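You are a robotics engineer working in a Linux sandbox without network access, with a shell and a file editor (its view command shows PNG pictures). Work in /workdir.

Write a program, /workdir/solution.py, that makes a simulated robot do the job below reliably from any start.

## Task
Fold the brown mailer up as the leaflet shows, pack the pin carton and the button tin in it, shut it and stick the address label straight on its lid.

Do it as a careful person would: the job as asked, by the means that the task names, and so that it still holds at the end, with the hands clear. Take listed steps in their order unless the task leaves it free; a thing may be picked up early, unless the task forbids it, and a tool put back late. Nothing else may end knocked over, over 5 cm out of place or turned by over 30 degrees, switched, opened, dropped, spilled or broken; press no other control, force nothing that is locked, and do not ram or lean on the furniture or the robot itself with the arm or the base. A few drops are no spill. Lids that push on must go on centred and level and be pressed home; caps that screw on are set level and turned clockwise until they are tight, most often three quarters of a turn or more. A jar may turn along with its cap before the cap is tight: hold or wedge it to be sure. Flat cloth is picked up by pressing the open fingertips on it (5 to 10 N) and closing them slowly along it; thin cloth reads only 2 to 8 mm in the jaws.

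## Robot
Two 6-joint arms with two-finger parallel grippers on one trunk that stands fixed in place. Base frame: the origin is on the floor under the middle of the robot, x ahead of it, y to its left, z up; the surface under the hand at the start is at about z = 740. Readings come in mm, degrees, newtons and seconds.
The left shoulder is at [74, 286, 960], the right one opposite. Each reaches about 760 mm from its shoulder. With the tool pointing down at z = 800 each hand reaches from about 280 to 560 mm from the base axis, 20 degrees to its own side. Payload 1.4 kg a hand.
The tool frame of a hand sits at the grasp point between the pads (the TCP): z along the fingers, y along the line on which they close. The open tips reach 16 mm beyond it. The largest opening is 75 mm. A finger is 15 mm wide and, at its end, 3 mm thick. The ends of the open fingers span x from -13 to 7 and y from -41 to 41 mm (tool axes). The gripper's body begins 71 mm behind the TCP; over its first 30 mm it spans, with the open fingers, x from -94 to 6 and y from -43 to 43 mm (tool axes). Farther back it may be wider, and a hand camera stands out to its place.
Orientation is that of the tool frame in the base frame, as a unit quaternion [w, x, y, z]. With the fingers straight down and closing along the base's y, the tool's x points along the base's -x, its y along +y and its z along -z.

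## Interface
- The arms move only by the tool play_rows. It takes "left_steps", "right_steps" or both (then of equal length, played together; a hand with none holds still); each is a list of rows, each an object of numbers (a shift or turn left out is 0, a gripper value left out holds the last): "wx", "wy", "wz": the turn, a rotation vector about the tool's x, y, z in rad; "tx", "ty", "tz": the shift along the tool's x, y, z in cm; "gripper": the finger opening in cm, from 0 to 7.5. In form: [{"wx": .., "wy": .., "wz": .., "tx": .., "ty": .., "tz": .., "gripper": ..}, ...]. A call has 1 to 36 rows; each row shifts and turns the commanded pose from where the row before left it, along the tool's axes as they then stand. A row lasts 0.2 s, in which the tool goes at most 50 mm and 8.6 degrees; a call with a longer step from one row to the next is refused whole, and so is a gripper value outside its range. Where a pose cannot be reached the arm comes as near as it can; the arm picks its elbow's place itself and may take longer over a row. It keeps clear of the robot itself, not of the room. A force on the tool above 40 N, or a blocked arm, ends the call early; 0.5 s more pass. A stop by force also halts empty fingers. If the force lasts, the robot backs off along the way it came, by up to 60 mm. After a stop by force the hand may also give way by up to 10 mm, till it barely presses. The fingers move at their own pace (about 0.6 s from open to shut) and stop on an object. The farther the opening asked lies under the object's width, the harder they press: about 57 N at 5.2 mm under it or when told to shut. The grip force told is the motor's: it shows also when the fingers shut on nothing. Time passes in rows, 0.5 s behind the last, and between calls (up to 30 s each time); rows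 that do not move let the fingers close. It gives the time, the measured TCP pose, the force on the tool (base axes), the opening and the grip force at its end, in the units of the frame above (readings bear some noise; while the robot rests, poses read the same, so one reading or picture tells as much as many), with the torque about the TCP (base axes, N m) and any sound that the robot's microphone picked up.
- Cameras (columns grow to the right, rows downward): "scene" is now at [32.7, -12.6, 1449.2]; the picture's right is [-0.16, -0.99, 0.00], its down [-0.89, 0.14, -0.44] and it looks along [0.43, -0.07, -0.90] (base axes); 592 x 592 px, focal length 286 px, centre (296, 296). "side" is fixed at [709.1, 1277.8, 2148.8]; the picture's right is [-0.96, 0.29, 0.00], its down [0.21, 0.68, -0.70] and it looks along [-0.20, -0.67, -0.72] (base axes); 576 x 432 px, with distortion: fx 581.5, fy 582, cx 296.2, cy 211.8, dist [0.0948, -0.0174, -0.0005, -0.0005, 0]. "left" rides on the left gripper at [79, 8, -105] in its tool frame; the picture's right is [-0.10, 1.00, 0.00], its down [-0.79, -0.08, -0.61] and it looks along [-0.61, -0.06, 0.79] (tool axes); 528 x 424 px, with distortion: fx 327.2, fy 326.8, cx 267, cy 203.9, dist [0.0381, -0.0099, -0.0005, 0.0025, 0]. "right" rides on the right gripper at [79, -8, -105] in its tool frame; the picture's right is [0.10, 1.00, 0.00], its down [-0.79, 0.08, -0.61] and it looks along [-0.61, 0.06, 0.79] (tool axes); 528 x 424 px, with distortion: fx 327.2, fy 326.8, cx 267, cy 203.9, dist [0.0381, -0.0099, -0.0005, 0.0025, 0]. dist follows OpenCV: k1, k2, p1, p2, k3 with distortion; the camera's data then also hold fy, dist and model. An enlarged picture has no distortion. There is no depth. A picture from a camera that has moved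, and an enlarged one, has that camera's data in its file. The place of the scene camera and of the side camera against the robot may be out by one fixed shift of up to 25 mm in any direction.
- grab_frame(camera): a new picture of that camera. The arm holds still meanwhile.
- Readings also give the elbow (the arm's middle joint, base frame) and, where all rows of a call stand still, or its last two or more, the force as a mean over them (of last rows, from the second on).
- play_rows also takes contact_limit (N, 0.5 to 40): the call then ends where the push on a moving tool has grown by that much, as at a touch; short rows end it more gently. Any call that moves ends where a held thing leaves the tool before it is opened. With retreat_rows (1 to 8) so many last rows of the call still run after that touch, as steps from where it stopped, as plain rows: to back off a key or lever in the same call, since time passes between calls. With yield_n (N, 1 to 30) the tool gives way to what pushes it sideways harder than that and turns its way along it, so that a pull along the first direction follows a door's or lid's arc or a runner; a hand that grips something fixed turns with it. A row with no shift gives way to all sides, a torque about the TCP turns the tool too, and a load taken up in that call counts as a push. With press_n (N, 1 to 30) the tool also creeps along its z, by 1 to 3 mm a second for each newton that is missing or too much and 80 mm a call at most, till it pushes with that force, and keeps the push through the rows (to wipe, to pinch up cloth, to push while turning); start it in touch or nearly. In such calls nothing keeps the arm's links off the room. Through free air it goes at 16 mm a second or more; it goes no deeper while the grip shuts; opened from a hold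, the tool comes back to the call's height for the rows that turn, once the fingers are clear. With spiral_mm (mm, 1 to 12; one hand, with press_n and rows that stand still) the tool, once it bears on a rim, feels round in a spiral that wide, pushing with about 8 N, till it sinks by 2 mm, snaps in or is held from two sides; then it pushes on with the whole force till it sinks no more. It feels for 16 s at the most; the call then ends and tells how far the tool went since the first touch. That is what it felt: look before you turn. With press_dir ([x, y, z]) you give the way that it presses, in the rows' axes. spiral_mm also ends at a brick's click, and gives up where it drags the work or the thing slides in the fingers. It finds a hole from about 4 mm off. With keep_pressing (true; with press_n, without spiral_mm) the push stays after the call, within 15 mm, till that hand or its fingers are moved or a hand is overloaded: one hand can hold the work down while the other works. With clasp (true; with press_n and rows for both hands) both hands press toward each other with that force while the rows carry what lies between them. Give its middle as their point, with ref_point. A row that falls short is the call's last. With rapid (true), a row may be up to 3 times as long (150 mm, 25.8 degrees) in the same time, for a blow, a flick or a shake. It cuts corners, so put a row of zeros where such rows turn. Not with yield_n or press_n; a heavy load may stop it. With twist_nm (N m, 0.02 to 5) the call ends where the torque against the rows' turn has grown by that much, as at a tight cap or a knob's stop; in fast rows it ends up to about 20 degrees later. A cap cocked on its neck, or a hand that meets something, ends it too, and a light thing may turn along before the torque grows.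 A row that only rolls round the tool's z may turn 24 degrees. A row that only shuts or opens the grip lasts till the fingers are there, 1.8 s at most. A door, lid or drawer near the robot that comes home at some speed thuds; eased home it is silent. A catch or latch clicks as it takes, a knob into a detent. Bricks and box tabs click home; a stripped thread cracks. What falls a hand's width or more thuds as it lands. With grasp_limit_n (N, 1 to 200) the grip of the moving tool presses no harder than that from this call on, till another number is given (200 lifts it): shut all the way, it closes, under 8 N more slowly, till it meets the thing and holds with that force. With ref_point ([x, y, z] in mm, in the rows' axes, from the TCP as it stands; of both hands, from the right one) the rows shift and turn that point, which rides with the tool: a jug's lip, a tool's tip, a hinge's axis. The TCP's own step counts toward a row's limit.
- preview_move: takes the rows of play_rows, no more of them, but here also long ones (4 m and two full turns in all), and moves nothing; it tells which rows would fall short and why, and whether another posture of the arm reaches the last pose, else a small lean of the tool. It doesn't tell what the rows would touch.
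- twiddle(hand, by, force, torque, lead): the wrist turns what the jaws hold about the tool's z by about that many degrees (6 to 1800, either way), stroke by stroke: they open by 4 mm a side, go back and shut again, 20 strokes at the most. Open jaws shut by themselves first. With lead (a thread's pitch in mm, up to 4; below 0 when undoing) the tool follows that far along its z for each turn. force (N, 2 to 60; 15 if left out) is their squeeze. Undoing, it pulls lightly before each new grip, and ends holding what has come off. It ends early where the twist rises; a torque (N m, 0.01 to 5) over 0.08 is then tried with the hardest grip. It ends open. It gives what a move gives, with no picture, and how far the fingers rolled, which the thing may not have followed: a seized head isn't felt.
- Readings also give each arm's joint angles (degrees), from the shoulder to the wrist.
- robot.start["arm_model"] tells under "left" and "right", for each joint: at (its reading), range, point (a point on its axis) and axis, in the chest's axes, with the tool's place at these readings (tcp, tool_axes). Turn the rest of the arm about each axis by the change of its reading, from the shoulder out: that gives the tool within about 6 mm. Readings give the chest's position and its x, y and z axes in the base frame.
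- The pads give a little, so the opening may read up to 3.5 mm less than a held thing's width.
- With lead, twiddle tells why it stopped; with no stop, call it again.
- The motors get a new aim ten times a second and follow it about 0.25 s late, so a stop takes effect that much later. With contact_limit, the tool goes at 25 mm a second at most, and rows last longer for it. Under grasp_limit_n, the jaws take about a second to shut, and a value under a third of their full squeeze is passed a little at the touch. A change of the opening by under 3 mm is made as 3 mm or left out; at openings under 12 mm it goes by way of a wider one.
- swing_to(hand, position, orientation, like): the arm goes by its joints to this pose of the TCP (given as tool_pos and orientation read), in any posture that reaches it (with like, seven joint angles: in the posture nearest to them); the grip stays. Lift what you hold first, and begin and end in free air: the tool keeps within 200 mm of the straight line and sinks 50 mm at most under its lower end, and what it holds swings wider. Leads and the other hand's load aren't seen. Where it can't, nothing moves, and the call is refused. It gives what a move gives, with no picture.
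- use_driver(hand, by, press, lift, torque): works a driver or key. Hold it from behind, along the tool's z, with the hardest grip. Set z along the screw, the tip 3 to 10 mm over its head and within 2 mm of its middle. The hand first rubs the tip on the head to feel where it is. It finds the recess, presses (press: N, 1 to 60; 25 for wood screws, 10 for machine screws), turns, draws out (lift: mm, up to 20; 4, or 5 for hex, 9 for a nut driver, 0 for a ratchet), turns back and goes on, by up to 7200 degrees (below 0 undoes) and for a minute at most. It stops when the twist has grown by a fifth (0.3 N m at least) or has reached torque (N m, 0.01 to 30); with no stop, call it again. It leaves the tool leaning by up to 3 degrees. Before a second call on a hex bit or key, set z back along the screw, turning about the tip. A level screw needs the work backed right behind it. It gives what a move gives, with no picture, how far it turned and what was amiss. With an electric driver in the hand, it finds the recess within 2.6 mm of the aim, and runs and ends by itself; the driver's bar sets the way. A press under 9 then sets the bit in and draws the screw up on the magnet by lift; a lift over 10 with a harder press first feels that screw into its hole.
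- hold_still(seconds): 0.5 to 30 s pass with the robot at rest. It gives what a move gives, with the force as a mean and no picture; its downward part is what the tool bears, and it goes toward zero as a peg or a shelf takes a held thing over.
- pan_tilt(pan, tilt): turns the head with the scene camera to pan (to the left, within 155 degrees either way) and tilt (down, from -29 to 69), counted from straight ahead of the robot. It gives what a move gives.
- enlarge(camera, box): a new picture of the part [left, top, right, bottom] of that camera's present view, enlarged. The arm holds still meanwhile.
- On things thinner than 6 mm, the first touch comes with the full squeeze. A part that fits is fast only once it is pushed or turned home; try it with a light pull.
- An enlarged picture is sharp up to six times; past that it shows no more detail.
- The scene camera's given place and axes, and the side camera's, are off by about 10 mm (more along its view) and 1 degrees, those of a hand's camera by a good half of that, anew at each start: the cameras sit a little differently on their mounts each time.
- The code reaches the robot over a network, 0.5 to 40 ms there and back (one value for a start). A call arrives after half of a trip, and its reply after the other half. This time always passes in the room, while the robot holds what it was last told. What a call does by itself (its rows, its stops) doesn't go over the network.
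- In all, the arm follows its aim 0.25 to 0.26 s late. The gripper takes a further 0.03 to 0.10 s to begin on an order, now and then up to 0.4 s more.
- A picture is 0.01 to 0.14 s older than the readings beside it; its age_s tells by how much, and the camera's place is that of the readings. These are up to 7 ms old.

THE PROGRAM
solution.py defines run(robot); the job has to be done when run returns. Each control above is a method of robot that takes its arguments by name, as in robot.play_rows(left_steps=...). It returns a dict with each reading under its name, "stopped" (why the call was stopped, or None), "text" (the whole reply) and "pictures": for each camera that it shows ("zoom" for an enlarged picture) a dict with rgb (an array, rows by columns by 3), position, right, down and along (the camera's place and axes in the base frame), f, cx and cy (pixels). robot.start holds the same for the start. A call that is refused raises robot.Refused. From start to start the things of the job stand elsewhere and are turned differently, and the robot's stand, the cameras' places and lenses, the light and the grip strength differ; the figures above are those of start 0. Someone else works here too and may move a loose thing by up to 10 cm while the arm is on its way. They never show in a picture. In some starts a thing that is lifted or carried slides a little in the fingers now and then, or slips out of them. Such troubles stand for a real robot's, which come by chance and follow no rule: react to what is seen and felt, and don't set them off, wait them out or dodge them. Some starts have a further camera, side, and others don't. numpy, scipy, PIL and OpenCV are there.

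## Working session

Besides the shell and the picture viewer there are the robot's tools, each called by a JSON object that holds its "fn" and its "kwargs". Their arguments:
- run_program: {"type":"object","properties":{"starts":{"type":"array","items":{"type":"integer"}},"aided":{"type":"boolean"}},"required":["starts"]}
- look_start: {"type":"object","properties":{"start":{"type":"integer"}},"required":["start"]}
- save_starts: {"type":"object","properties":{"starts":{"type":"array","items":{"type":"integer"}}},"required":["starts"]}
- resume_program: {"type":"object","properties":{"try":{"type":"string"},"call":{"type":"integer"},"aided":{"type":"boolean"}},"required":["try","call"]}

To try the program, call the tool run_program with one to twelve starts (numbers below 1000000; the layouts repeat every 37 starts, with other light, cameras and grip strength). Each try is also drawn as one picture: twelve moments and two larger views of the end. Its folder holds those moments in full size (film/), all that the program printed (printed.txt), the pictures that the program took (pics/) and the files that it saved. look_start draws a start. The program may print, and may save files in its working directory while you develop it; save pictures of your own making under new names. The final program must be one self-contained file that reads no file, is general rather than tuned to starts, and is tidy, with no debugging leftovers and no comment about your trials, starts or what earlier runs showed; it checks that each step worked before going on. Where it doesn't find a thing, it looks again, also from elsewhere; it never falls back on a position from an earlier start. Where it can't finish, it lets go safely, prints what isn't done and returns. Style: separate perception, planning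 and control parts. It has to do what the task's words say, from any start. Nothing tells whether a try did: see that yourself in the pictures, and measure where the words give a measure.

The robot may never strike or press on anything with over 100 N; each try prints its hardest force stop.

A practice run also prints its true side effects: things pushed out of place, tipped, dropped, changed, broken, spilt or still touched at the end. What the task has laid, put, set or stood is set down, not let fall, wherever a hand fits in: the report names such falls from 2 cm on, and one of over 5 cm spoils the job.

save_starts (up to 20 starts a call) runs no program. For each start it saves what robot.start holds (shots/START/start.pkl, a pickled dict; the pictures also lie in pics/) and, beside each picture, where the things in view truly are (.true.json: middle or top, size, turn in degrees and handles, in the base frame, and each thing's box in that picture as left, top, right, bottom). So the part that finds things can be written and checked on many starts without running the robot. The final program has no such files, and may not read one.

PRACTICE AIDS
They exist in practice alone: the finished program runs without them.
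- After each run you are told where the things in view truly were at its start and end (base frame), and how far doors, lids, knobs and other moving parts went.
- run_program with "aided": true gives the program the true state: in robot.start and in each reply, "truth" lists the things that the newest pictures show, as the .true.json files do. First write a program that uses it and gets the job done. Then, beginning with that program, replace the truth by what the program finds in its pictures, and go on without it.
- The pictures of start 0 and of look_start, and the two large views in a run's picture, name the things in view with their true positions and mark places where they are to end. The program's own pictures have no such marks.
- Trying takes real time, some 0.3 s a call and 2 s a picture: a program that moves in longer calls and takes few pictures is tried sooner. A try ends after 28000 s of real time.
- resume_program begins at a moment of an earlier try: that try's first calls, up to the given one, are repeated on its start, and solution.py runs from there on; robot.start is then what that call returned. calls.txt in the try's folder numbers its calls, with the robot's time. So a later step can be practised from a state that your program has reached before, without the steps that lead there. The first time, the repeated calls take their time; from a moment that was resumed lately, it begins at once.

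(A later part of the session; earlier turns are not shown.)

```bash
cd /workdir && cat src/e_strokes.py
```

```text
# =========================================================================== planning: the strokes

# Where along its crease, and how far out, a flat flap has a free edge.
EDGES = {"front": list(product((-65, -35, 35, 65), [57.6])), "back": [(-102, 55.5), (102, 55.5)]}
# Where along its crease and how far out a raised flap can be pinched, with the hand's heading and pitch.
EAR_GRIPS = [(x, 38, heading, pitch) for x, heading in ((-124, 0), (124, 180)) for pitch in (46, 50, 53)]
GRIPS = {"front": list(product((-55, 0, 55), [32], (0, 180), (0, 25, 45))) + EAR_GRIPS, "back": EAR_GRIPS,
         "tuck": [(x, 32, heading, pitch) for x, heading in ((-12, 0), (12, 180)) for pitch in (25, 42, 56)],
         "wingR": [(-14, 30, 180, -pitch) for pitch in (30, 43, 54)], "wingL": [(14, 30, 0, -pitch) for pitch in (30, 43, 54)],
         **dict.fromkeys(("innerL", "innerR"), list(product([0], [32], (0, 180), (0, 25, 45))))}


def sprung_back(degrees):
    """What a crease keeps of a fold at which it was held for some seconds."""
    return max(0, 0.62 * (degrees - 14))


def lowest_corner(pitch, y=0.0):
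    """Point of a fingertip that touches first."""
    return TIP + [np.clip(pitch, -6.5, 6.5), y, 0]


def over_flap(degrees, radius, x=0.0):
    """Point of a crease's frame that lies on the flap when it is folded that far."""
    return np.array([x, radius * cosd(degrees), radius * sind(degrees)])


def presses(mailer, within, force=22):
    """Ways to hold the mailer down with the fingertips; it turns the less the nearer to its middle they are."""
    spots = mirrored([(50, -15), (50, 15), (128, -25), (128, 0), (128, 25), (180, 0)]) + [(0, y) for y in (-70, 0, 80, 150)]
    blank, strokes = Mailer(mailer.place), []
    for (x, y), heading, pitch in product(spots, range(0, 360, 20), (8, 22, 36)):
        R, tip = attitude(heading, pitch), lowest_corner(pitch)
        if abs(x) < within and blank.distances(np.array([x, y, 0]))[mailer.flat].min() <= 0:
            def at(z, back=0):
                return tool_at(np.array([x, y, z]) - back * R[:, 2], R, tip)
            above, on = Step(at(25, 50), 0, 25), Step(at(1), 0, 5)
            strokes.append(Stroke([above, Step(at(14), 0, 20), on, on._replace(force=-force * EZ, foot=tip)],
                                  [on, Step(at(12), 0, 8), above], [x, y, 0], (), -np.hypot(x, y) / 3))
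    return roomy(strokes, mailer, 6)


def side_grips(mailer, held=None):
    """Ways to hold the mailer by a finished side wall, in another shape if that is given."""
    strokes, held = [], held or mailer
    for (letter, x), heading, pitch in product((("L", -89.9), ("R", 89.9)), (90, -90), (0, 15, 28, 40)):
        if mailer.side_is_home(letter):
            R = attitude(heading, pitch)
            above, on = (tool_at(np.array([x, -10, 34]) - back * R[:, 2], R) for back in (85, 0))
            tipped = held.folded("base") @ on
            foot = apply(inverse(tipped), [93.3 * np.sign(held["heel"]), 0, 0])
            strokes.append(Stroke([Step(above, 36), Step(on, 36, exact=True), Step(on, 0, wait=0.2),
                                   Step(tipped, 0, force=-4 * EZ, foot=foot, shape=held)],
                                  [Step(on, 0), Step(on, 36, wait=0.2), Step(above, 36)], (), side_panels(letter), 10))
    return roomy(strokes, mailer)


def rim_presses(mailer):
    """Ways to hold the mailer down by the top of a side wall, clear of the lid's wings."""
    strokes = []
    for (letter, x), heading, pitch, lean in product((("L", -89), ("R", 89)), (90, -90), (0, 15, 30, 42), (17, 23)):
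        R = turn(EY, lean * np.sign(x)) @ attitude(heading, pitch)
        above, near, on = (Step(tool_at(np.array([x, -18, z]) - back * R[:, 2], R, lowest_corner(pitch)), 0)
                           for z, back in ((70, 60), (66, 0), (60, 0)))
        work = [above, near._replace(exact=True), on._replace(pace=3), on._replace(pace=5, force=-16 * EZ)]
        strokes.append(Stroke(work, [on._replace(pace=5), near, above], [x, -18, 0], side_panels(letter), -lean))
    return roomy(strokes, mailer.but(lid=60), 1)


def with_holds(mailer, strokes, within=150):
    """The strokes, and the ways in which the other hand can hold the mailer without meeting what they fold."""
    def room(step, shape):
        balls, moved = Arm.hand_balls(step.pose[None], step.opening)[0], gap(shape.frames, mailer.frames)[1] > 0.01
        return np.min(shape.distances(balls)[moved] - Arm.RADII[:len(balls)], initial=500)

    shapes = {step.shape for stroke in strokes[:1] for step in stroke.steps if step.shape}
    holds = side_grips(mailer) + presses(mailer, within)
    return strokes, [hold for hold in holds if all(room(hold.work[-1], shape) > 8 for shape in shapes)]


def firm_spots(mailer):
    """The mailer with its low sides pressed flat, and the points at which it can then be pressed on."""
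    low = [name for letter in "LR" if mailer.slope("inner" + letter) < 16 for name in side_panels(letter)[:3]]
    mailer = mailer.but(**dict.fromkeys(low, 0))
    half = [(62, 0), (122, 0), (182, 0), (115, -80), (115, 80), (45, -80), (45, 100), (100, 170), (40, 235)]
    spots = np.c_[mirrored(half), np.ones(2 * len(half))]
    return mailer, spots[mailer.distances(spots)[mailer.flat].min(0) < 2]


def hovering(poses):
    return frame(25 * EZ) @ poses @ frame(-50 * EZ)


def dragging(poses, force=11):
    """The stroke of one of two hands that slide the mailer; all but the last two steps of its leave are the slide."""
    def at(pose, pull=0):
        return Step(pose, 0, 5, force=force * (TABLE_FRICTION * pull - EZ), foot=lowest_corner(90))
    pulls = unit(np.gradient(poses[:, :3] @ np.r_[TIP, 1], axis=0))
    work = [Step(hovering(poses[0]), 0), Step(frame(14 * EZ) @ poses[0], 0, 20), Step(poses[0], 0, 5), at(poses[0])]
    slide = [at(pose, pull) for pose, pull in zip(poses, pulls)] + [at(poses[-1])]
    return Stroke(work, slide + [Step(frame(6 * EZ) @ poses[-1], 0, 8), Step(hovering(poses[-1]), 0, 25)])


def towing(grip, moves):
    """The stroke of a hand that takes hold of the mailer and leads it through some moves."""
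    held = grip.work[-1]._replace(pace=10, force=None)
    tow = [held._replace(pose=frame(1.5 * EZ) @ move @ held.pose) for move in moves]
    return Stroke(grip.work + tow, [step._replace(pose=moves[-1] @ step.pose) for step in grip.leave])


def lifts(mailer, name, tops=(58, 50, 42, 34)):
    """Ways to raise a low flap: one fingertip stands at its crease, the other takes its edge, and the hand rolls."""
    C, now = mailer.crease(name), max(mailer[name], 0)
    if name == "back":
        tops = [min(68, 74 - now)]  # with a low back wall the lid's weight would tip the mailer
    strokes = []
    for (x, length), heading, pitch, top in product(EDGES[name], (0, 180), (0, 10, 18), tops):
        span, inner = length * cosd(now) + 2, -cosd(heading) / 2
        if name == "back" and x * inner > 0:
            x += np.sign(x) * 0.6 * now  # a finger widens upward, and must not meet the lid

        def at(roll, z, opening, y=-3):
            R = turn(EX, roll) @ attitude(heading, pitch)
            return C @ tool_at(np.array([x, y, z]), R, lowest_corner(pitch, inner * opening))

        def rolled(roll, press, squeeze, wait=0, share=1):
            return Step(at(roll, 1.4, span), span - 12, 6, wait, squeeze, -press * C[:3, :3] @ [0, 0.1, 1],
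                        lowest_corner(pitch, inner * span * share), shape=mailer.but(**{name: now + roll + 3}))
        wide, loose, kept = span + 9, min(75, span + 16), mailer.but(**{name: sprung_back(now + top + 4)})
        work = [Step(at(-2.8, 60, wide, -6), wide), Step(at(-2.8, 6, wide, -6), wide, 20, exact=True),
                Step(at(-2.8, 1, wide, -6), wide, 3), rolled(-2.8, 26, 14, 0, 0.7)._replace(opening=wide),
                rolled(-2.8, 26, 14, 0.6, 0.7), rolled(min(top - 5, 28), 23, 14), rolled((top + min(top, 28)) / 2, 20, 8),
                rolled(top, 28 - top / 5, 8, 7)]
        rest = max(0, kept[name] - now - 3)
        leave = [rolled(rest, 12, 8), rolled(rest, 4, 200, 0.6)._replace(opening=loose, pose=at(rest, 1.4, loose)),
                 Step(at(rest, 25, loose), loose, 8, shape=kept), Step(at(0, 75, loose), loose, 20, shape=kept)]
        strokes.append(Stroke(work, leave, apply(C, [x, -3, 0]), hanging_on(name), top - pitch / 2))
    return roomy(strokes, mailer)


def gripped(mailer, name):
    """The mailer once a flap is between shut fingers, which cannot lie as low as the flap can."""
    return mailer.but(**{name: mailer[name] + max(0, 33 - mailer.slope(name))})


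def pinches(mailer, name, course, way_back, wait=0, press=0, merit=0):
    """Ways to take a flap by its faces and to lead the mailer through the shapes of a course and of the way back."""
    first = gripped(mailer, name)
    under = 57 * sind(first[name] - mailer[name]) + np.interp(first.slope(name), [33, 70], [7, 12]) + 2 * abs(mailer["heel"])
    nearest = ((under + 3) * cosd(first.slope(name)) + 1 - first.crease(name)[2, 3]) / sind(first.slope(name))
    reach = 90 if any(abs(mailer[each]) > 15 for each in hanging_on(name)[1:] if "ear" in each) else 140
    strokes = []
    for x, radius, heading, pitch in (grip for grip in GRIPS[name] if abs(grip[0]) < reach):
        radius = max(radius, nearest + 7 * sind(pitch))

        def at(shape, opening, back=0, **options):
            angle = shape[name]
            R = turn(EX, angle - 90) @ attitude(heading, pitch)
            spot = over_flap(angle, radius, x) + over_flap(angle + 90, max(0, opening / 2 - under)) - back * R[:, 2]
            return Step(shape.crease(name) @ tool_at(spot, R), opening, shape=shape, **options)
        work = [at(first, under + 16, 70)._replace(shape=mailer), at(first, under + 16, exact=True), at(first, 0, wait=0.2)]
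        work += [at(shape, 0, force=-press * EZ if press else None) for shape in course]
        work[-1] = work[-1]._replace(wait=wait)
        if course[-1]["heel"]:
            work[-1] = work[-1]._replace(foot=apply(inverse(work[-1].pose), [93.3 * np.sign(course[-1]["heel"]), -54, 0]))
        leave = [at(shape, 0) for shape in way_back]
        leave += [leave[-1]._replace(opening=26, wait=0.2), leave[-1]._replace(opening=30, pose=leave[-1].pose @ frame(-70 * EZ))]
        strokes.append(Stroke(work, leave, (), hanging_on(name), merit))
    return roomy(strokes, mailer)


def pinch_folds(mailer, name, tops, wait=8):
    """Ways to fold a pinched flap on, and to hold it there while the crease takes its set."""
    first, strokes = gripped(mailer, name), []
    for top in tops:
        folded, kept = mailer.but(**{name: top}), mailer.but(**{name: max(first[name], sprung_back(top))})
        strokes += pinches(mailer, name, first.towards(folded, 8), folded.towards(kept, 4), wait, merit=-top / 4)
    return strokes


def wall_pushes(mailer, name, top):
    """Ways to push a lifted wall over with the shut fingertips; the back wall is at first pushed by a wing.

    To stay upright a wall has to be pressed well past the angle at which its ears meet the side walls.
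    """
    now, kept = mailer[name], min(max(sprung_back(top), mailer[name] + 6), 88)
    rising = np.r_[np.arange(now, min(top, 136), 14), [angle for angle in (137, 144) if angle < top], top]
    angles = np.r_[rising, np.arange(min(top - 12, 137), kept, -14), kept]
    shapes, C, last = [mailer.but(**{name: angle}) for angle in angles], mailer.crease(name), len(rising) - 1
    normals = np.array([C[:3, :3] @ over_flap(angle + 90, 1) for angle in angles])
    forces = np.outer(np.interp(angles, [134, 144, 152], [0, 11, 21]), -EZ)
    over, strokes = np.interp(angles, [92, 134], [0, 1]), []
    ends = (-40, 40) if name == "back" else (-68, -24, 24, 68)
    for end, heading, lean, twist in product(ends, range(0, 360, 15), (45, 58, 72), range(0, 360, 30)):
        start = np.array([110 * np.sign(end), 108] if name == "back" else [end, 47])
        spots = [apply(C, over_flap(angle, out, x)) for angle, (x, out) in
                 zip(angles, start + np.outer(over, [end, 47] - start))]
        R = attitude(heading, lean + over * (14 - lean)) @ turn(EZ, twist)
        if normals[0] @ R[0, :, 2] < -0.52:
            continue
        depths = [sunk(tool_at(spot, each), shape, hanging_on(name), normal)
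                  for spot, each, shape, normal in zip(spots, R, shapes, normals)]

        def at(i, off=0, back=0, **options):
            spot = spots[i] - (depths[i] + off) * normals[i] - back * R[i, :, 2]
            force = forces[i] + (angles[i] > now and not off) * normals[i] * 90 / norm(spots[i][1:] - C[1:3, 3])
            return Step(tool_at(spot, R[i]), 0, 10, force=force, shape=shapes[i], **options)
        if max(depths) < 17:
            work = [at(0, 8, 55), at(0, 8, exact=True)] + [at(i) for i in range(last)] + [at(last, wait=7)]
            leave = [at(i) for i in range(last + 1, len(angles) - 1)] + [at(-1, 8), at(-1, 14, 55)]
            strokes.append(Stroke(work, leave, apply(C, [end, 0, 0]), hanging_on(name), -max(depths)))
    return with_holds(mailer, roomy(strokes, mailer, 6), 200 if name == "back" else 150)


def sunk(pose, mailer, names, normal):
    """How far the shut fingers at a pose have to be drawn back against the normal to lie outside some panels."""
    balls, radii, panels = Arm.hand_balls(pose[None], 0)[0, Arm.FINGERS], Arm.RADII[Arm.FINGERS], among(names)
    sides = mailer.planes[:-1, panels]
    under = (sides[..., :3] @ balls.T + sides[..., 3:]).max(0) < radii
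    return np.max((balls - mailer.frames[panels, None, :3, 3]) @ normal + radii + CARD / 2, where=under, initial=0)


def wall_holds(mailer, held):
    """Ways to hold the mailer in a shape by a finished side wall, or else by its front wall."""
    kept = mailer.but(front=max(mailer["front"], 86))
    return side_grips(mailer, held) + pinches(mailer, "front", mailer.towards(held, 2), [kept], press=5)


def side_lifts(mailer, letter):
    """Ways to draw an outer wall up by its inner wall, which the other hand tips off the table."""
    outer, inner, far = "outer" + letter, "inner" + letter, "outer" + "LR".replace(letter, "")
    held = mailer.but(front=91, heel=8 if letter == "L" else -8, **{far: max(mailer[far], 8)})
    up, kept = (held.but(**{outer: angle, inner: 4}) for angle in (90, sprung_back(90)))
    strokes = pinches(held, inner, gripped(held, inner).towards(up, 8), up.towards(kept, 3), 3)
    return strokes, wall_holds(mailer, held)


def pushes(mailer, name, top, spot, wait, arch=0):
    """Ways to push a flap over with the shut fingertips at a spot (along its crease, out); midway they rise by arch."""
    folded, kept = mailer.but(**{name: top}), mailer.but(**{name: sprung_back(top) - top / 14})
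    shapes, last = [mailer] + mailer.towards(folded, 8) + folded.towards(kept, 3), 8
    creases, angles = np.array([shape.crease(name) for shape in shapes]), np.array([shape[name] for shape in shapes])
    normals = np.array([C[:3, :3] @ over_flap(angle + 90, 1) for C, angle in zip(creases, angles)])
< truncated lines 246-247 >
...rmals * CREASE_SPRING * crease_length(name) * np.maximum(angles - rests, 0)[:, None] / spot[1]
    points = np.array([apply(C, over_flap(angle, spot[1], spot[0])) for C, angle in zip(creases, angles)])
    points[:last, 2] += arch * np.interp(angles[:last], [0, 30, 60, 130], [0, 0.7, 1, 0])
    shares, strokes = (angles - angles[0]) / (top - angles[0]), []
    for heading, lean, swing, twist in product(range(0, 360, 18), (25, 40, 55), (0, 30, 55), range(0, 360, 40)):
        R = turn(creases[0, :3, 0], swing * shares) @ attitude(heading, lean) @ turn(EZ, twist)
        facing = np.einsum("nij,ni->nj", R, normals)

        def at(i, off=0, rise=0, **options):
            off += CARD / 2 + np.abs(facing[i]) @ [6.5, 3, 0]
            pose = tool_at(points[i] - off * normals[i] + rise * (EZ - R[i, :, 2]) / 2, R[i])
            return Step(pose, 0, force=forces[i], shape=shapes[i], **options)
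        if facing[0, 2] > -0.4 and facing[last, 2] > 0:
            work = [at(0, 20, 70), at(0, 20, exact=True)] + [at(i) for i in range(last)] + [at(last, wait=wait)]
            leave = [at(i) for i in range(last + 1, len(shapes) - 1)] + [at(-1, 7), at(-1, 9, 70)]
            strokes.append(Stroke(work, leave, (), hanging_on(name), top / 2 - swing / 10))
    return roomy(strokes, mailer, 6)


def ear_pushes(mailer, name):
    """Ways to turn an ear in, wholly or by half. Pushed high up, it would bend its wall in and jam on the card below."""
    def low(step):
        balls, radii = Arm.hand_balls(step.pose[None], 0)[0, Arm.FINGERS], Arm.RADII[Arm.FINGERS]
        return (step.shape.distances(balls)[among([name])][0] > radii)[balls[:, 2] > 34].all()
    spot = (-12 * np.sign(mailer.crease(name)[2, 0]), 37)
    strokes = [stroke for top in (145, 90) if top > mailer[name] + 60 for stroke in pushes(mailer, name, top, spot, top / 24, 7)]
    return with_holds(mailer, [stroke for stroke in strokes
                               if all(low(step) for step in stroke.work if 5 < step.shape[name] < 50)])


def roll_overs(mailer, letter):
    """Ways to roll a raised side over the ears and to press it home, while the other hand keeps the front upright.

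    The leading fingertip rides on the inner wall; the trailing one comes to lie outside the outer wall.
    """
    holds, mailer = wall_holds(mailer, mailer.but(front=91)), mailer.but(front=91)
    side, (outer, top, inner) = 1 if letter == "R" else -1, side_panels(letter)[:3]
    now, curl = mailer[outer], mailer[top] + mailer[inner]

    def riding(upright, curled, roll, off=CARD / 2, out=190):
        more = max(0, curled - curl)
        bend = min(90, mailer[top] + 0.7 * more)
        shape = mailer.but(**{outer: upright, top: bend, inner: curl + more - bend})
        x, _, z = apply(shape.folded(inner), [side * out, 0, -off]) * [side, 1, 1]
        opening = (4 - (x - 93.3) * sind(upright) + z * cosd(upright)) / sind(upright + roll)
        return x, z, roll, np.clip(opening, 45, 70), shape

    def scooping(upright, radius, roll, off):
        _, x, z = over_flap(upright, radius) + over_flap(upright - 90, off) + over_flap(180 - roll, 75)
        return 93.3 + x, z, roll, 75, mailer.but(**{outer: upright})

    if curl < 78:
        way = [riding(now, 0, 40, 40, 225), riding(now, 0, 40, 18), riding(now + 8, curl + 22, 40),
               riding(75, curl + 22, 40), riding(90, curl + 28, 38), riding(90, max(80, curl + 28), 33)]
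    else:
        roll = np.clip(90 - now, 30, 55)
        way = [scooping(now, 115, roll, 8), scooping(now, 36, roll, 7), scooping(72, 46, 38, 1), scooping(90, 44, 38, 2)]
    way.append(riding(90, max(115, curl + 10), 20, out=196))
    way += [(x, z, 0, opening, mailer.but(**{outer: 90, top: 90, inner: angle}))
            for x, z, opening, angle in ((62, 26, 35, 52), (63, 8, 33, 66))]
    home, strokes = mailer.but(**{outer: 90, top: 90, inner: 90}), []
    for pitch in (26, 34, 42):
        def at(x, z, roll, opening, shape=home, press=0, **options):
            R = attitude(90, pitch, side * roll)
            tip = lowest_corner(pitch, side * opening / 2)
            return Step(tool_at(np.array([side * x, -4, z]), R, tip), opening, force=-press * EZ, foot=tip, shape=shape,
                        **options)
        work = [at(*way[0]), at(*way[1], exact=True)] + [at(*row, pace=8) for row in way[2:-1]] + [at(*way[-1], pace=8, wait=3)]
        work.append(at(86.9, 12, 0, 6, pace=5, wait=0.2))
        for snug in (8, 8.5, 7.5):  # sliding down the double wall draws the tabs into their slots
            work += [at(81.9, 12, 0, 16, wait=0.2), at(81.9, 16, 0, 16), at(89.9 - snug / 2, 16, 0, snug, wait=0.2),
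                     at(89.9 - snug / 2, 14, 0, snug, press=27, pace=8), at(89.9 - snug / 2, 6, 0, snug)]
        leave = [at(79.9, 10, 0, 20, wait=0.2), at(58, 16, 0, 60), at(52, 85, 0, 75)]
        strokes.append(Stroke(work, leave, [side * 85, 0, 0], side_panels(letter)))
    return roomy(strokes, mailer), holds


def wing_squeezes(mailer, letter):
    """Ways to lay a half folded wing flat on the lid: the fingers slide astride the lid's side, and shut."""
    name, side = "wing" + letter, 1 if letter == "R" else -1
    flat, strokes = mailer.but(**{name: 171}), []
    for pitch in (38, 48, 58):
        def at(shape, off=0, back=0, **options):
            angle, R = shape[name], turn(EX, -90) @ attitude(90 + 90 * side, pitch)
            _, x, z = over_flap(angle, 34) + over_flap(angle - 90, off + CARD / 2)
            behind = np.interp(angle, [80, 110], [7, CARD / 2]) + off / 3
            spot = np.array([side * (82.3 + x), 178, (z - behind) / 2]) - back * R[:, 2]
            return Step(shape.folded("lid") @ tool_at(spot, R, TIP - 5 * EX), z + behind, shape=shape, **options)
        kept, over = mailer.but(**{name: 92}), mailer.but(**{name: 120})
        work = [at(mailer, 12, 60), at(mailer, 12, exact=True), at(mailer, pace=5)]
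        work += [at(shape, pace=5, wait=0.4 * (shape[name] > 119), force=-1.5 * side * EX)
                 for shape in mailer.towards(over, 3) + over.towards(flat, 2)]
        work.append(at(flat, wait=8)._replace(opening=0))
        leave = [at(shape, pace=8) for shape in flat.towards(kept, 4)] + [at(kept, 8), at(kept, 12, 60)]
        strokes.append(Stroke(work, leave, (), [name, "lid", "tuck"]))
    return roomy(strokes, mailer)


def tuck_folds(mailer):
    """Ways to break the tuck flap's crease in with the lid upright."""
    strokes = []
    for top in (80, 88, 96):
        folded, kept = mailer.but(tuck=top, lid=-5), mailer.but(tuck=sprung_back(top), lid=min(mailer["lid"], 15))
        strokes += pinches(mailer, "tuck", mailer.towards(folded, 8), folded.towards(kept, 3), 3, 2, top)
    return strokes, side_grips(mailer)


def top_pushes(mailer, name, top, radius):
    """Ways to push the tuck flap or the lid over, so that it keeps a part of that fold."""
    return pushes(mailer, name, top, (0, radius), 5), rim_presses(mailer)


def tuck_ins(mailer):
    """Ways to lower the lid astride its front crease; the leading fingertip guides the tuck flap behind the front wall.

    So as not to slip, that fingertip goes where the springs of both creases are in balance.
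    """
    lid, tuck, strokes = mailer["lid"], mailer["tuck"], []
    balanced = [(np.clip(lid + (angle - tuck) * (1 + 2.6 * cosd(angle)), lid, 63), angle) for angle in np.linspace(tuck, 80, 5)]
    for heading, pitch in product((0, 180), (10, 25, 40, 50)):
        def at(lid, tuck, radius=39, off=0, **options):
            shape = mailer.but(lid=lid, tuck=tuck)
            spot = apply(shape.folded("tuck"), [10 * cosd(heading), 216.6 + radius, -CARD / 2 - off])
            roll, force = np.interp(lid, [40, 60], [0, 8]) * (tuck > 100), shape.folded("tuck")[:3, 2] * (tuck - mailer["tuck"]) / 18
            opening = min(72, (radius * sind(tuck) + CARD) / cosd(lid - roll) + max(0, 110 - tuck))
            tip = lowest_corner(pitch, -cosd(heading) * opening / 2)
            return Step(tool_at(spot, turn(EX, roll) @ attitude(heading, pitch), tip), opening, 4, force=force, shape=shape, **options)
        work = [at(lid - 6, tuck, off=30), at(lid - 6, tuck, off=2, exact=True)] + [at(*row) for row in balanced]
        work += [at(min(59, balanced[-1][0]), 92), at(54, 112, 37, wait=0.6), at(63, 112, 30), at(73, 110, 21, wait=0.6)]
        tip, R = lowest_corner(pitch, cosd(heading) * 25), turn(EX, 15) @ attitude(heading, pitch)
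        on = Step(tool_at(np.array([0, -24, 58]), R, tip), 50, 6, foot=tip, shape=mailer.but(lid=91, tuck=88))
        work += [on, on._replace(force=-10 * EZ, wait=1)]
        leave = [on, on._replace(opening=75, wait=0.4), on._replace(opening=75, pose=frame(70 * EZ) @ on.pose)]
        strokes.append(Stroke(work, leave, [0, -30, 0], ["lid", "tuck"]))
    return roomy(strokes, mailer), rim_presses(mailer)


def lid_presses(mailer):
    """Ways to press the lid home."""
    shut, strokes = mailer.but(lid=91, tuck=89), []
    for heading, pitch in product(range(0, 360, 30), (10, 25)):
        def at(shape, up=0, **options):
            spot = apply(shape.folded("lid"), [0, 200, -CARD / 2]) + up * EZ
            return Step(tool_at(spot, attitude(heading, pitch), lowest_corner(pitch)), 0, 6, shape=shape, **options)
        work = [at(mailer, 60), at(mailer, 10)] + [at(shape) for shape in mailer.towards(shut, 3)]
        strokes.append(Stroke(work + [at(shut, force=-14 * EZ, wait=8)], [at(shut), at(shut, 70)], [0, -34, 0], ["lid"]))
    return roomy(strokes, mailer)


def item_grip(pitch, heading=0):
    """Tool frame, against an item's middle, in which the fingers lie against its long sides."""
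    return tool_at(np.array([-5 * cosd(heading), 0, -4.5]), attitude(heading, pitch), lowest_corner(pitch))


def item_picks(mailer, item, pitch, squeeze):
    """Ways to pick an item up such that the hand fits between the mailer's front and its lid."""
    strokes, T = [], inverse(mailer.base) @ item.T
    for heading in (0, 180):
        def at(up, opening, **options):
            return Step(frame(up * EZ) @ T @ item_grip(pitch, heading), opening, **options)
        work = [at(60, 75), at(24, 75, exact=True), at(0, 75, pace=6), at(0, 0, squeeze=squeeze, wait=1.6)]
        strokes.append(Stroke(work, [at(22, 0, squeeze=squeeze, pace=6)]))
    return strokes


def item_drops(mailer, grip, width, squeeze, x):
    """Ways to set a held item down lengthwise on the mailer's floor."""
    strokes = []
    for yaw in (90, -90):
        def at(up, opening=0, aside=0, **options):
            spot = [x - aside * np.sign(x), 2.5 - max(0, up - 70) / 2, CARD / 2 + ITEM_HEIGHT / 2 + up]
            return Step(frame(spot, turn(EZ, yaw)) @ grip, opening or width, squeeze=squeeze, **options)
        work = [at(95), at(66, exact=True), at(10, pace=8), at(-1, pace=3)]
        strokes.append(Stroke(work, [at(0, width + 7, 1, wait=0.6), at(24, width + 7, 1, pace=6), at(95, width + 7, 8)], [x, 0, 0],
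                              side_panels("R" if x > 0 else "L")))
    return roomy(strokes, mailer)


def item_slides(mailer, item, shift):
    """Ways to slide an item over the table under two fingertips."""
    strokes, T = [], inverse(mailer.base)
    for heading, pitch in product(range(0, 360, 30), (7, 25, 42)):
        def at(share, up, press=0, pull=0, pace=8):
            tip, force = lowest_corner(pitch), press * (pull * unit(shift) - EZ)
            pose = tool_at(item.T[:3, 3] + share * shift + (ITEM_HEIGHT / 2 + up) * EZ, attitude(heading, pitch), tip)
            return Step(T @ pose, 24, pace, force=T[:3, :3] @ force, foot=tip)
        work = [at(0, 50), at(0, 8)._replace(exact=True), at(0, 0, 4, pace=3), at(0, 0, 4, 0.5), at(1, 0, 4, 0.5), at(1, 0, 4)]
        strokes.append(Stroke(work, [at(1, 0), at(1, 50)]))
    return strokes


LABEL_FREE = 73  # how far the label stands out of the fingers
LABEL_GRIPS = list(product((0, -15, 15, -30, 30, -45, 45), (1, -1)))  # degrees off the label's length, and which finger is on top


def label_grip(along, up, dip, swing, flip):
    """Tool frame, against the flat label, that holds its near end dipping towards the far end."""
    return tool_at(np.array([18 * sind(swing), along, up]), turn(EX, -dip) @ turn(EZ, swing) @ np.c_[flip * EX, -flip * EZ, EY])


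def peeled(length, dip, *grip):
    """Tool frame at which so much of the label is off what it sticks to."""
    return label_grip(LABEL[1] / 2 - LABEL_FREE + length * (1 - cosd(dip)), length * sind(dip), dip, *grip)


def label_picks(mailer, label, grip):
    """Ways to take the label by the end that stands out of its feeder, and to peel it off."""
    strokes, T = [], inverse(mailer.base) @ label
    for dip in (20, 32, 44, 54, 62):
        def at(length, opening, back=0, **options):
            return Step(T @ peeled(length, dip, *grip) @ frame(-back * EZ), opening, **options)
        work = [at(0, 30, 45), at(0, 30, 18, exact=True), at(0, 30, pace=5, exact=True), at(0, 0, wait=1.2)]
        strokes.append(Stroke(work, [at(length, 0, pace=4) for length in (80, 110)], merit=-abs(dip - 35) / 2))
    return strokes


def label_seat(mailer):
    """Frame of the label on the lid, as on the leaflet."""
    return mailer.folded("lid") @ frame([20, 165.5, -CARD / 2], turn(EX, 180))


def label_lays(mailer, grip, askew=np.eye(4)):
    """Ways to roll the label onto the lid from its far end on; askew is how the tool sits off the meant grip."""
    strokes = []
    for dip in (24, 32, 40):
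        def at(pose, opening=0, shift=(0, 0, 0), **options):
            return Step(label_seat(mailer) @ frame(shift) @ pose @ askew @ frame(-grip[1] * opening / 2 * EY), opening, **options)
        first = label_grip(LABEL[1] / 2 - LABEL_FREE * cosd(dip + 6), LABEL_FREE * sind(dip + 6), dip, *grip)
        work = [at(first, shift=40 * EZ), at(first, shift=7 * EZ, exact=True), at(first, pace=2)]
        work += [at(peeled(length, dip, *grip), pace=4) for length in (60, 35, 14)]
        leave = [at(peeled(14, dip, *grip), 14, (0, -back, up), pace=pace, wait=wait)
                 for back, up, pace, wait in ((0, 0, 2, 0.8), (24, 0, 2, 0), (50, 30, 8, 0))]
        strokes.append(Stroke(work, leave, (), ["lid"], -dip / 2 - abs(grip[0]) / 2))
    return strokes


def label_dabs(mailer, spots):
    """Ways to press the label on at some spots, one after the other."""
    strokes = []
    for heading, pitch in product(range(0, 360, 20), (15, 30, 45)):
        def at(spot, up, **options):
            pose = tool_at(apply(label_seat(mailer), [*spot, up]), attitude(heading, pitch), lowest_corner(pitch))
            return Step(pose, 0, 6, **options)
        work = [at(spots[0], 50)]
        for spot in spots:
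            work += [at(spot, 8), at(spot, 0), at(spot, 0, force=-7 * EZ, wait=0.2), at(spot, 0), at(spot, 8)]
        strokes.append(Stroke(work[:-2], work[-2:] + [at(spots[-1], 50)], (), ["lid"]))
    return strokes
```

```bash
cd /workdir && cat src/f_control.py src/g_hands.py
```

```text
# =========================================================================== control: moving the arms

def eased(lengths):
    """Where, counted in steps of these lengths, a move is after each row if it starts, slows down and ends softly."""
    paces = np.maximum(lengths, 3)
    for i in reversed(range(len(paces) - 1)):
        paces[i] = min(paces[i], paces[i + 1] + 5)
    times = np.r_[0, np.cumsum(np.maximum(lengths / paces, 1))]
    speeds = np.r_[0.2, 0.55, np.ones(int(np.ceil(times[-1])) - 1), 0.6, 0.28, 0.08]
    return np.interp(np.cumsum(speeds) / speeds.sum(), times / times[-1], range(len(times)))


class Motion:
    """Plays joint paths as rows, allowing for the joints' friction, and keeps the arms' state up to date."""

    DRAG = np.radians([0.05, 0.18, 0.15, 0.48, 0.52, 0.5])
    GIVE = np.radians([0.19, 0.2, 0.16, 5, 5, 6.4]) / 1000  # how far each joint yields to a torque of 1 N mm

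    def __init__(self, robot):
        self.robot = robot
        self.arms = [Arm(robot.start, hand) for hand in HANDS]
        self.command = {hand: tool_frame(robot.start, hand) for hand in HANDS}
        self.asked = {arm.hand: arm.opening for arm in self.arms}
        self.lead = {hand: np.zeros(6) for hand in HANDS}
        self.reply = robot.start
        self.clicks = 0

    def read(self, reply):
        """Take each arm's joint angles from the rounded readings of its joints and of its tool together."""
        self.reply = reply
        for arm in self.arms:
            rough, told = np.radians(reply[arm.hand + "_joint angles"])[JOINTS], tool_frame(reply, arm.hand)
            T, points, axes = linkage(rough, arm.side)
            J = np.vstack([np.cross(axes, T[:3, 3] - points).T / 80, axes.T, np.eye(6)])
            miss = np.r_[(told[:3, 3] - T[:3, 3]) / 80, rotvec(told[:3, :3] @ T[:3, :3].T), np.zeros(6)]
            q = rough + np.linalg.lstsq(J, miss, rcond=None)[0]
            arm.way = np.clip(arm.way + (q - arm.q) / np.radians(0.2), -1, 1)
            arm.q, arm.opening = q, reply[arm.hand + "_gripper_width"]

    def rebase(self, *arms):
        """After a stop the robot's commands lie where the tools are."""
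        for arm in arms:
            self.command[arm.hand], self.lead[arm.hand] = tool_frame(self.reply, arm.hand), np.zeros(6)
            self.asked[arm.hand], arm.aim = None, arm.q.copy()

    def trim(self, arm, share):
        """Put a share of a free arm's miss down to the robot's command lying elsewhere than thought."""
        told, aimed = linkage(np.array([arm.q, arm.aim]), arm.side)[0]
        command, twist = self.command[arm.hand], rotvec(told @ inverse(aimed))
        self.command[arm.hand] = frame(command[:3, 3] + share * (told - aimed)[:3, 3],
                                       rot(share * twist / 2) @ command[:3, :3])

    def row(self, arm, q, opening):
        hand, limit = arm.hand, np.radians(0.3)
        self.lead[hand] = np.clip(self.lead[hand] + 2 * (q - arm.aim), -self.DRAG, self.DRAG)
        goal = linkage(np.clip(q + self.lead[hand], LOW + limit, HIGH - limit), arm.side)[0]
        far, angle = gap(self.command[hand], goal)
        goal = blend(self.command[hand], goal, 1 / max(1, far / 49, angle / 8.4))
        step = inverse(self.command[hand]) @ goal
        self.command[hand], arm.aim = goal, np.array(q)
        row = dict(zip(("wx", "wy", "wz", "tx", "ty", "tz"), map(float, np.r_[rotvec(step), step[:3, 3] / 10])))
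        if opening is not None and opening != self.asked[hand]:
            self.asked[hand] = opening
            row["gripper"] = float(np.clip(opening / 10, 0, 7.5))
        return row

    def play(self, tracks, carrying=False, **options):
        """Play for one or both arms a track of (joint readings, opening); False if the robot stopped early.

        Card that gives way between the fingers ends a call as a lost load does, so the tracks are then taken up again.
        """
        done, count = 0, max(map(len, tracks.values()))
        while done < count:
            size = int(np.ceil((count - done) / np.ceil((count - done) / 36)))
            rows = {arm.hand + "_steps": [self.row(arm, *row) for row in track[done:done + size]] for arm, track in tracks.items()}
            self.read(self.robot.play_rows(**rows, **options))
            text = self.reply["text"]
            self.clicks += sum(line.count("click") for line in text.splitlines() if line.startswith("heard"))
            if self.reply["stopped"]:
                held = {arm: [(arm.aim, None)] * 2 for arm in self.arms if arm not in tracks}
                emptied = re.search(r"row (\d+).*held thing left", text)
                self.rebase(*self.arms)
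                if carrying or not (emptied and held and self.play(held, carrying=True)):
                    return False
                size = int(emptied[1])
            elif "now the measured" in text or "out of reach" in text:
                self.rebase(*tracks)
                return False
            done += size
        return True

    def glide(self, arm, rows, openings, wait=0, **options):
        """Play rows of joint readings with a soft start and end; the fingers move by 4 mm or more at a time."""
        opening = arm.opening if self.asked[arm.hand] is None else self.asked[arm.hand]
        table = np.vstack([np.r_[arm.aim, opening], np.c_[rows, np.broadcast_to(openings, len(rows))]])
        poses, track, last = linkage(table[:, :6], arm.side)[0], [], table[-1, -1]
        marks = eased(gap(poses[:-1], poses[1:])[0])
        for *q, wanted in np.transpose([np.interp(marks, range(len(table)), column) for column in table.T]):
            if abs(wanted - opening) >= 4 or abs(wanted - last) < 0.01:
                opening = last if abs(wanted - last) < 4 else wanted
            track.append((q, opening))
        return self.play({arm: track + track[-1:] * round(wait / 0.2)}, **options)

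    def settle(self, arm, within=0.9):
        """Correct the command of an arm that stands in free air until its tool is where it was sent."""
        for _ in range(3):
            far, angle = gap(arm.aimed, arm.pose)
            if far < within and angle < 0.8:
                return
            self.trim(arm, 0.9)
            self.lead[arm.hand] = np.clip(self.lead[arm.hand] + (arm.aim - arm.q) / 2, -self.DRAG, self.DRAG)
            self.play({arm: [(arm.aim, None)] * 2})

    def loaded(self, arm, step, base):
        """The pose to aim at for the tool to stay at a step's pose and to exert its force there."""
        pose = base @ step.pose
        if step.force is None:
            return pose
        q = arm.reach(pose)[0]
        T, points, axes = linkage(q, arm.side)
        return arm.pose_at(q + self.GIVE * (np.cross(axes, apply(T, step.foot) - points) @ base[:3, :3] @ step.force))

    def follow(self, arm, steps, base):
        """Take a hand through steps that are given against base; False if the robot stopped early."""
        poses, openings = [arm.aimed], [arm.opening if self.asked[arm.hand] is None else self.asked[arm.hand]]
        for step, following in zip(steps, steps[1:] + [None]):
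            if arm.reach(base @ step.pose)[1] < -3:
                raise Trouble(f"the {arm.hand} arm cannot reach")
            part = between(poses[-1], self.loaded(arm, step, base), step.pace, 6)
            poses += list(part)
            openings += list(np.linspace(openings[-1], step.opening, len(part) + 1)[1:])
            if following and following.squeeze == step.squeeze and not (step.wait or step.exact):
                continue
            if not self.glide(arm, arm.reach(np.array(poses[1:]))[0], openings[1:], step.wait, grasp_limit_n=step.squeeze):
                return False
            if step.exact:
                self.settle(arm)
            poses, openings = poses[-1:], openings[-1:]
        return True

    def follow_together(self, courses, base):
        """Take both hands through their steps, keeping time with each other."""
        poses = {arm: [arm.aimed] for arm in courses}
        for steps in zip(*courses.values()):
            goals = {arm: self.loaded(arm, step, base) for arm, step in zip(courses, steps)}
            count = max(len(between(poses[arm][-1], goal, steps[0].pace, 6)) for arm, goal in goals.items())
            for arm, goal in goals.items():
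                poses[arm] += list(blend(poses[arm][-1], goal, np.arange(1, count + 1) / count))
        return self.play({arm: [(q, None) for q in arm.reach(np.array(each))[0]] for arm, each in poses.items()})


# =========================================================================== control: taking pictures

class Eyes:
    """Takes views, and keeps what has been learnt about the cameras."""

    def __init__(self, robot, arms):
        self.robot, self.arms = robot, {arm.hand: arm for arm in arms}
        pictures = robot.start["pictures"]
        self.lenses = {name: (each["f"], [each["cx"], each["cy"]], each["rgb"].shape[1::-1]) for name, each in pictures.items()}
        self.fixed = {name: camera_frame(each) for name, each in pictures.items() if name not in HANDS}
        self.balances = {}

    def view(self, camera, points=None):
        """What a camera sees, enlarged to some points if they are given."""
        arm, (f, middle, size) = self.arms.get(camera), self.lenses[camera]
        T, low, high = arm.camera_at(arm.q, arm.way) if arm else self.fixed[camera], np.zeros(2), np.array(size)
        if points is not None:
            local = apply(inverse(T), points)
            pixels = local[:, :2] / np.maximum(local[:, 2:], 1) * f + middle
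            low = np.clip(pixels.min(0), 0, high - 60)
            high = np.clip(pixels.max(0), low + 60, high)
        picture = self.robot.enlarge(camera=camera, box=[int(each) for each in (*low, *high)])["pictures"]["zoom"]
        balls = [each.balls(each.q + each.strain(each.q), each.opening)[0] for each in self.arms.values()]
        view = View(picture, T, balls, self.balances.get(camera))
        self.balances[camera] = view.balance
        return view


# =========================================================================== control: working with the hands

class Hands:
    """Carries plans out."""

    def __init__(self, motion, planner):
        self.motion, self.planner, self.world, self.arms = motion, planner, planner.world, motion.arms

    def travel(self, arm, goal, opening=75):
        """Take an arm through free air to the joint readings goal."""
        for _ in range(2):
            if np.abs(goal - arm.aim).max() < 1e-3:
                return
            narrow = min(opening, arm.opening)
            rows = np.vstack([arm.aim, self.planner.path(arm, goal, narrow)])
            if self.motion.glide(arm, np.vstack([rows[1:], goal]), [narrow] * (len(rows) - 1) + [opening]):
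                return self.motion.trim(arm, 0.7)
            self.motion.glide(arm, rows[norm(rows - arm.q).argmin()::-1][:4], narrow)
        raise Trouble(f"the {arm.hand} arm is blocked")

    def carry(self, arm, pose, load):
        """Take a hand and the points of its load to a pose; False if the robot stopped on the way."""
        rows = self.planner.path(arm, arm.reach(pose)[0], arm.opening, load)
        return self.motion.glide(arm, rows, 0, carrying=True)

    def park(self, arm):
        self.travel(arm, self.planner.parked(arm))

    def make_way(self, arm, poses):
        """Park the other arm if it stands where an arm is to go."""
        other = self.planner.other(arm)
        if apart(arm.balls(arm.reach(poses)[0], 75), other.standing).min() < 50:
            self.park(other)

    def go(self, arm, goal):
        self.make_way(arm, arm.pose_at(goal))
        self.travel(arm, goal)

    def back_off(self, arm):
        """Let go, and draw the fingers out the way they point."""
        opening = min(75, arm.opening + 16) if arm.opening > 1 else 0
        for _ in range(3):
            out = frame(15 * EZ) @ arm.aimed @ frame(-65 * EZ)
            self.motion.play({arm: [(arm.aim, opening)] * 3}, grasp_limit_n=200)
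            if self.motion.glide(arm, arm.reach(between(arm.aimed, out, 12, 6))[0], opening):
                return

    def work(self, arm, steps):
        """Follow steps that are given against the mailer's base, and back off if that fails."""
        done = self.motion.follow(arm, steps, self.world.mailer.base)
        if not done:
            self.back_off(arm)
        return done

    def approach(self, arm, stroke):
        base = self.world.mailer.base
        self.travel(arm, arm.reach(base @ stroke.poses[0])[0], stroke.openings[0])

    def begin(self, arm, stroke):
        self.approach(arm, stroke)
        return self.work(arm, stroke.work[1:])

    def perform(self, plan):
        """Do a stroke, with the other hand holding the mailer or out of the way; False if the robot stopped early."""
        world, (arm, stroke, helper, hold) = self.world, plan
        self.make_way(helper or arm, world.mailer.base @ (hold or stroke).poses)
        if hold:
            if not self.begin(helper, hold):
                return False
            world.mailer = hold.work[-1].shape or world.mailer
        done = self.begin(arm, stroke) and self.work(arm, stroke.leave)
        if done:
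            world.mailer = stroke.leave[-1].shape or world.mailer
        if hold:
            self.make_way(helper, world.mailer.base @ hold.poses)
            self.work(helper, hold.leave)
        world.mailer = world.mailer.but(heel=0)
        return done

    def drag(self, strokes):
        """Slide the mailer under the fingertips of both hands."""
        base = self.world.mailer.base
        self.make_way(self.arms[0], base @ strokes[self.arms[0]].poses[:3])
        pressing = list(takewhile(lambda arm: self.begin(arm, strokes[arm]), self.arms))
        done = len(pressing) == 2 and self.motion.follow_together({arm: strokes[arm].leave[:-2] for arm in pressing}, base)
        for arm in pressing:
            if done:
                self.work(arm, strokes[arm].leave[-2:])
            else:
                self.back_off(arm)
        return done


# =========================================================================== control: looking about

class Lookout:
    """Brings the cameras to where they see something, and keeps the world up to date."""

    def __init__(self, eyes, hands):
        self.eyes, self.hands, self.planner, self.world, self.arms = eyes, hands, hands.planner, hands.world, hands.arms

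    def watch(self, aside=0):
        """Put both hands where their cameras overlook the mailer."""
        goals = {arm: self.planner.vantage(arm, aside) for arm in self.arms}
        for arm in sorted(goals, key=lambda arm: -apart(arm.balls(goals[arm], 75), self.planner.other(arm).standing)[0]):
            self.hands.go(arm, goals[arm])

    def overviews(self):
        """Views of the table, first from the fixed cameras and then from the hands as they go over it."""
        for camera in self.eyes.fixed:
            yield self.eyes.view(camera, rectangle(700, 1400) + [500, 0, TABLE])
        for (x, y), arm in product(((430, 330), (430, 80), (300, 480), (560, 400)), self.arms):
            self.hands.go(arm, self.planner.looks_down(arm, np.array([x, y * arm.side, TABLE]), (400, 460))[0])
            yield self.eyes.view(arm.hand)

    def find_blank(self):
        for view in self.overviews():
            mailer, share = locate([view], Mailer([410, 40, 0]), 270, 180)
            if share > 0.6:
                return mailer
        raise Trouble("the mailer is not to be seen")

    def sight_blank(self, camera, within):
        """A camera's frame against the flat mailer, with its covariance."""
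        mailer = self.world.mailer
        view = self.eyes.view(camera, widened(mailer.corners, within) if camera in self.eyes.fixed else None)
        view.T = mailer.base @ inverse(locate([view], mailer, within, 0)[0].base) @ view.T
        spread = camera_by_blank(view, mailer)
        return inverse(mailer.base) @ view.T, spread

    def calibrate(self):
        """Measure the errors of the arms and of the cameras, with the flat mailer as the target."""
        self.watch()
        world, sightings = self.world, []
        world.mailer = self.find_blank()
        for arm in self.arms:
            self.hands.park(self.planner.other(arm))
            for count, q in enumerate(self.planner.round_trip(arm, apply(world.mailer.base, 50 * EY), 12)):
                self.hands.travel(arm, q)
                camera, spread = self.sight_blank(arm.hand, 90 if count < 4 else 45)
                if spread is not None:
                    sightings.append(Sighting(arm, arm.q, arm.way, camera, spread))
                    if count in (0, 3):
                        world.mailer = calibrate(self.arms, sightings, world.mailer)
            self.hands.park(arm)
        world.mailer = calibrate(self.arms, sightings, world.mailer)
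        for name in self.eyes.fixed:
            camera, spread = self.sight_blank(name, 60)
            self.eyes.fixed[name] = world.mailer.base @ camera

    def survey(self):
        """Find the table's edge and all that stands on it."""
        views = list(islice(self.overviews(), len(self.eyes.fixed) + 2))
        self.world.edge = find_table_edge(views)
        self.world.things["leaflet"] = find_leaflet(views) or self.world.things["leaflet"]
        self.find_label()
        for name in ITEMS:
            self.find_item(name)

    def spot(self, view, name, near, within):
        view.hide(self.world.things["leaflet"])
        return find_thing(view, name, near, within)

    def find(self, name, z, last, tolerance):
        """Frame of a thing, which is looked for from close by: where it was last seen, then wherever it seems to be."""
        def guesses():
            if last is not None:
                yield np.r_[last[:2, 3], z]
            for view in self.overviews():
                T, error = self.spot(view, name, [420, 0, z], 680)
                if error < 18:
                    yield T[:3, 3]

        for near in guesses():
            arm = min(self.arms, key=lambda arm: norm(arm.shoulder - near))
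            for q in self.planner.looks_down(arm, near, (240, 290)):
                self.hands.go(arm, q)
                T, error = self.spot(self.eyes.view(arm.hand, widened(near[None], 130)), name, near, 150)
                if error < tolerance:
                    return T
        raise Trouble(f"the {name} is not to be seen")

    def find_item(self, name):
        world, last = self.world, self.world.things.get(name)
        packed = last is not None and world.mailer.holds(last)
        T = self.find(name, TABLE + ITEM_HEIGHT / 2 + CARD * packed, last and last.T, 16 if packed else 7)
        world.things[name] = Prism(T, rectangle(*ITEMS[name]), ITEM_HEIGHT)

    def find_label(self):
        world = self.world
        world.label = self.find("label", TABLE + FEEDER_HEIGHT, world.label, 5)
        world.things["feeder"] = Prism(world.label @ frame([0, 28, -FEEDER_HEIGHT / 2]), rectangle(120, 143), FEEDER_HEIGHT)

    def look(self):
        """See where the mailer is and how it is folded."""
        self.watch()
        views = [self.eyes.view(camera, widened(self.world.mailer.corners, 60)) for camera in self.eyes.lenses]
        self.world.mailer = track(views, self.world.mailer)
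```

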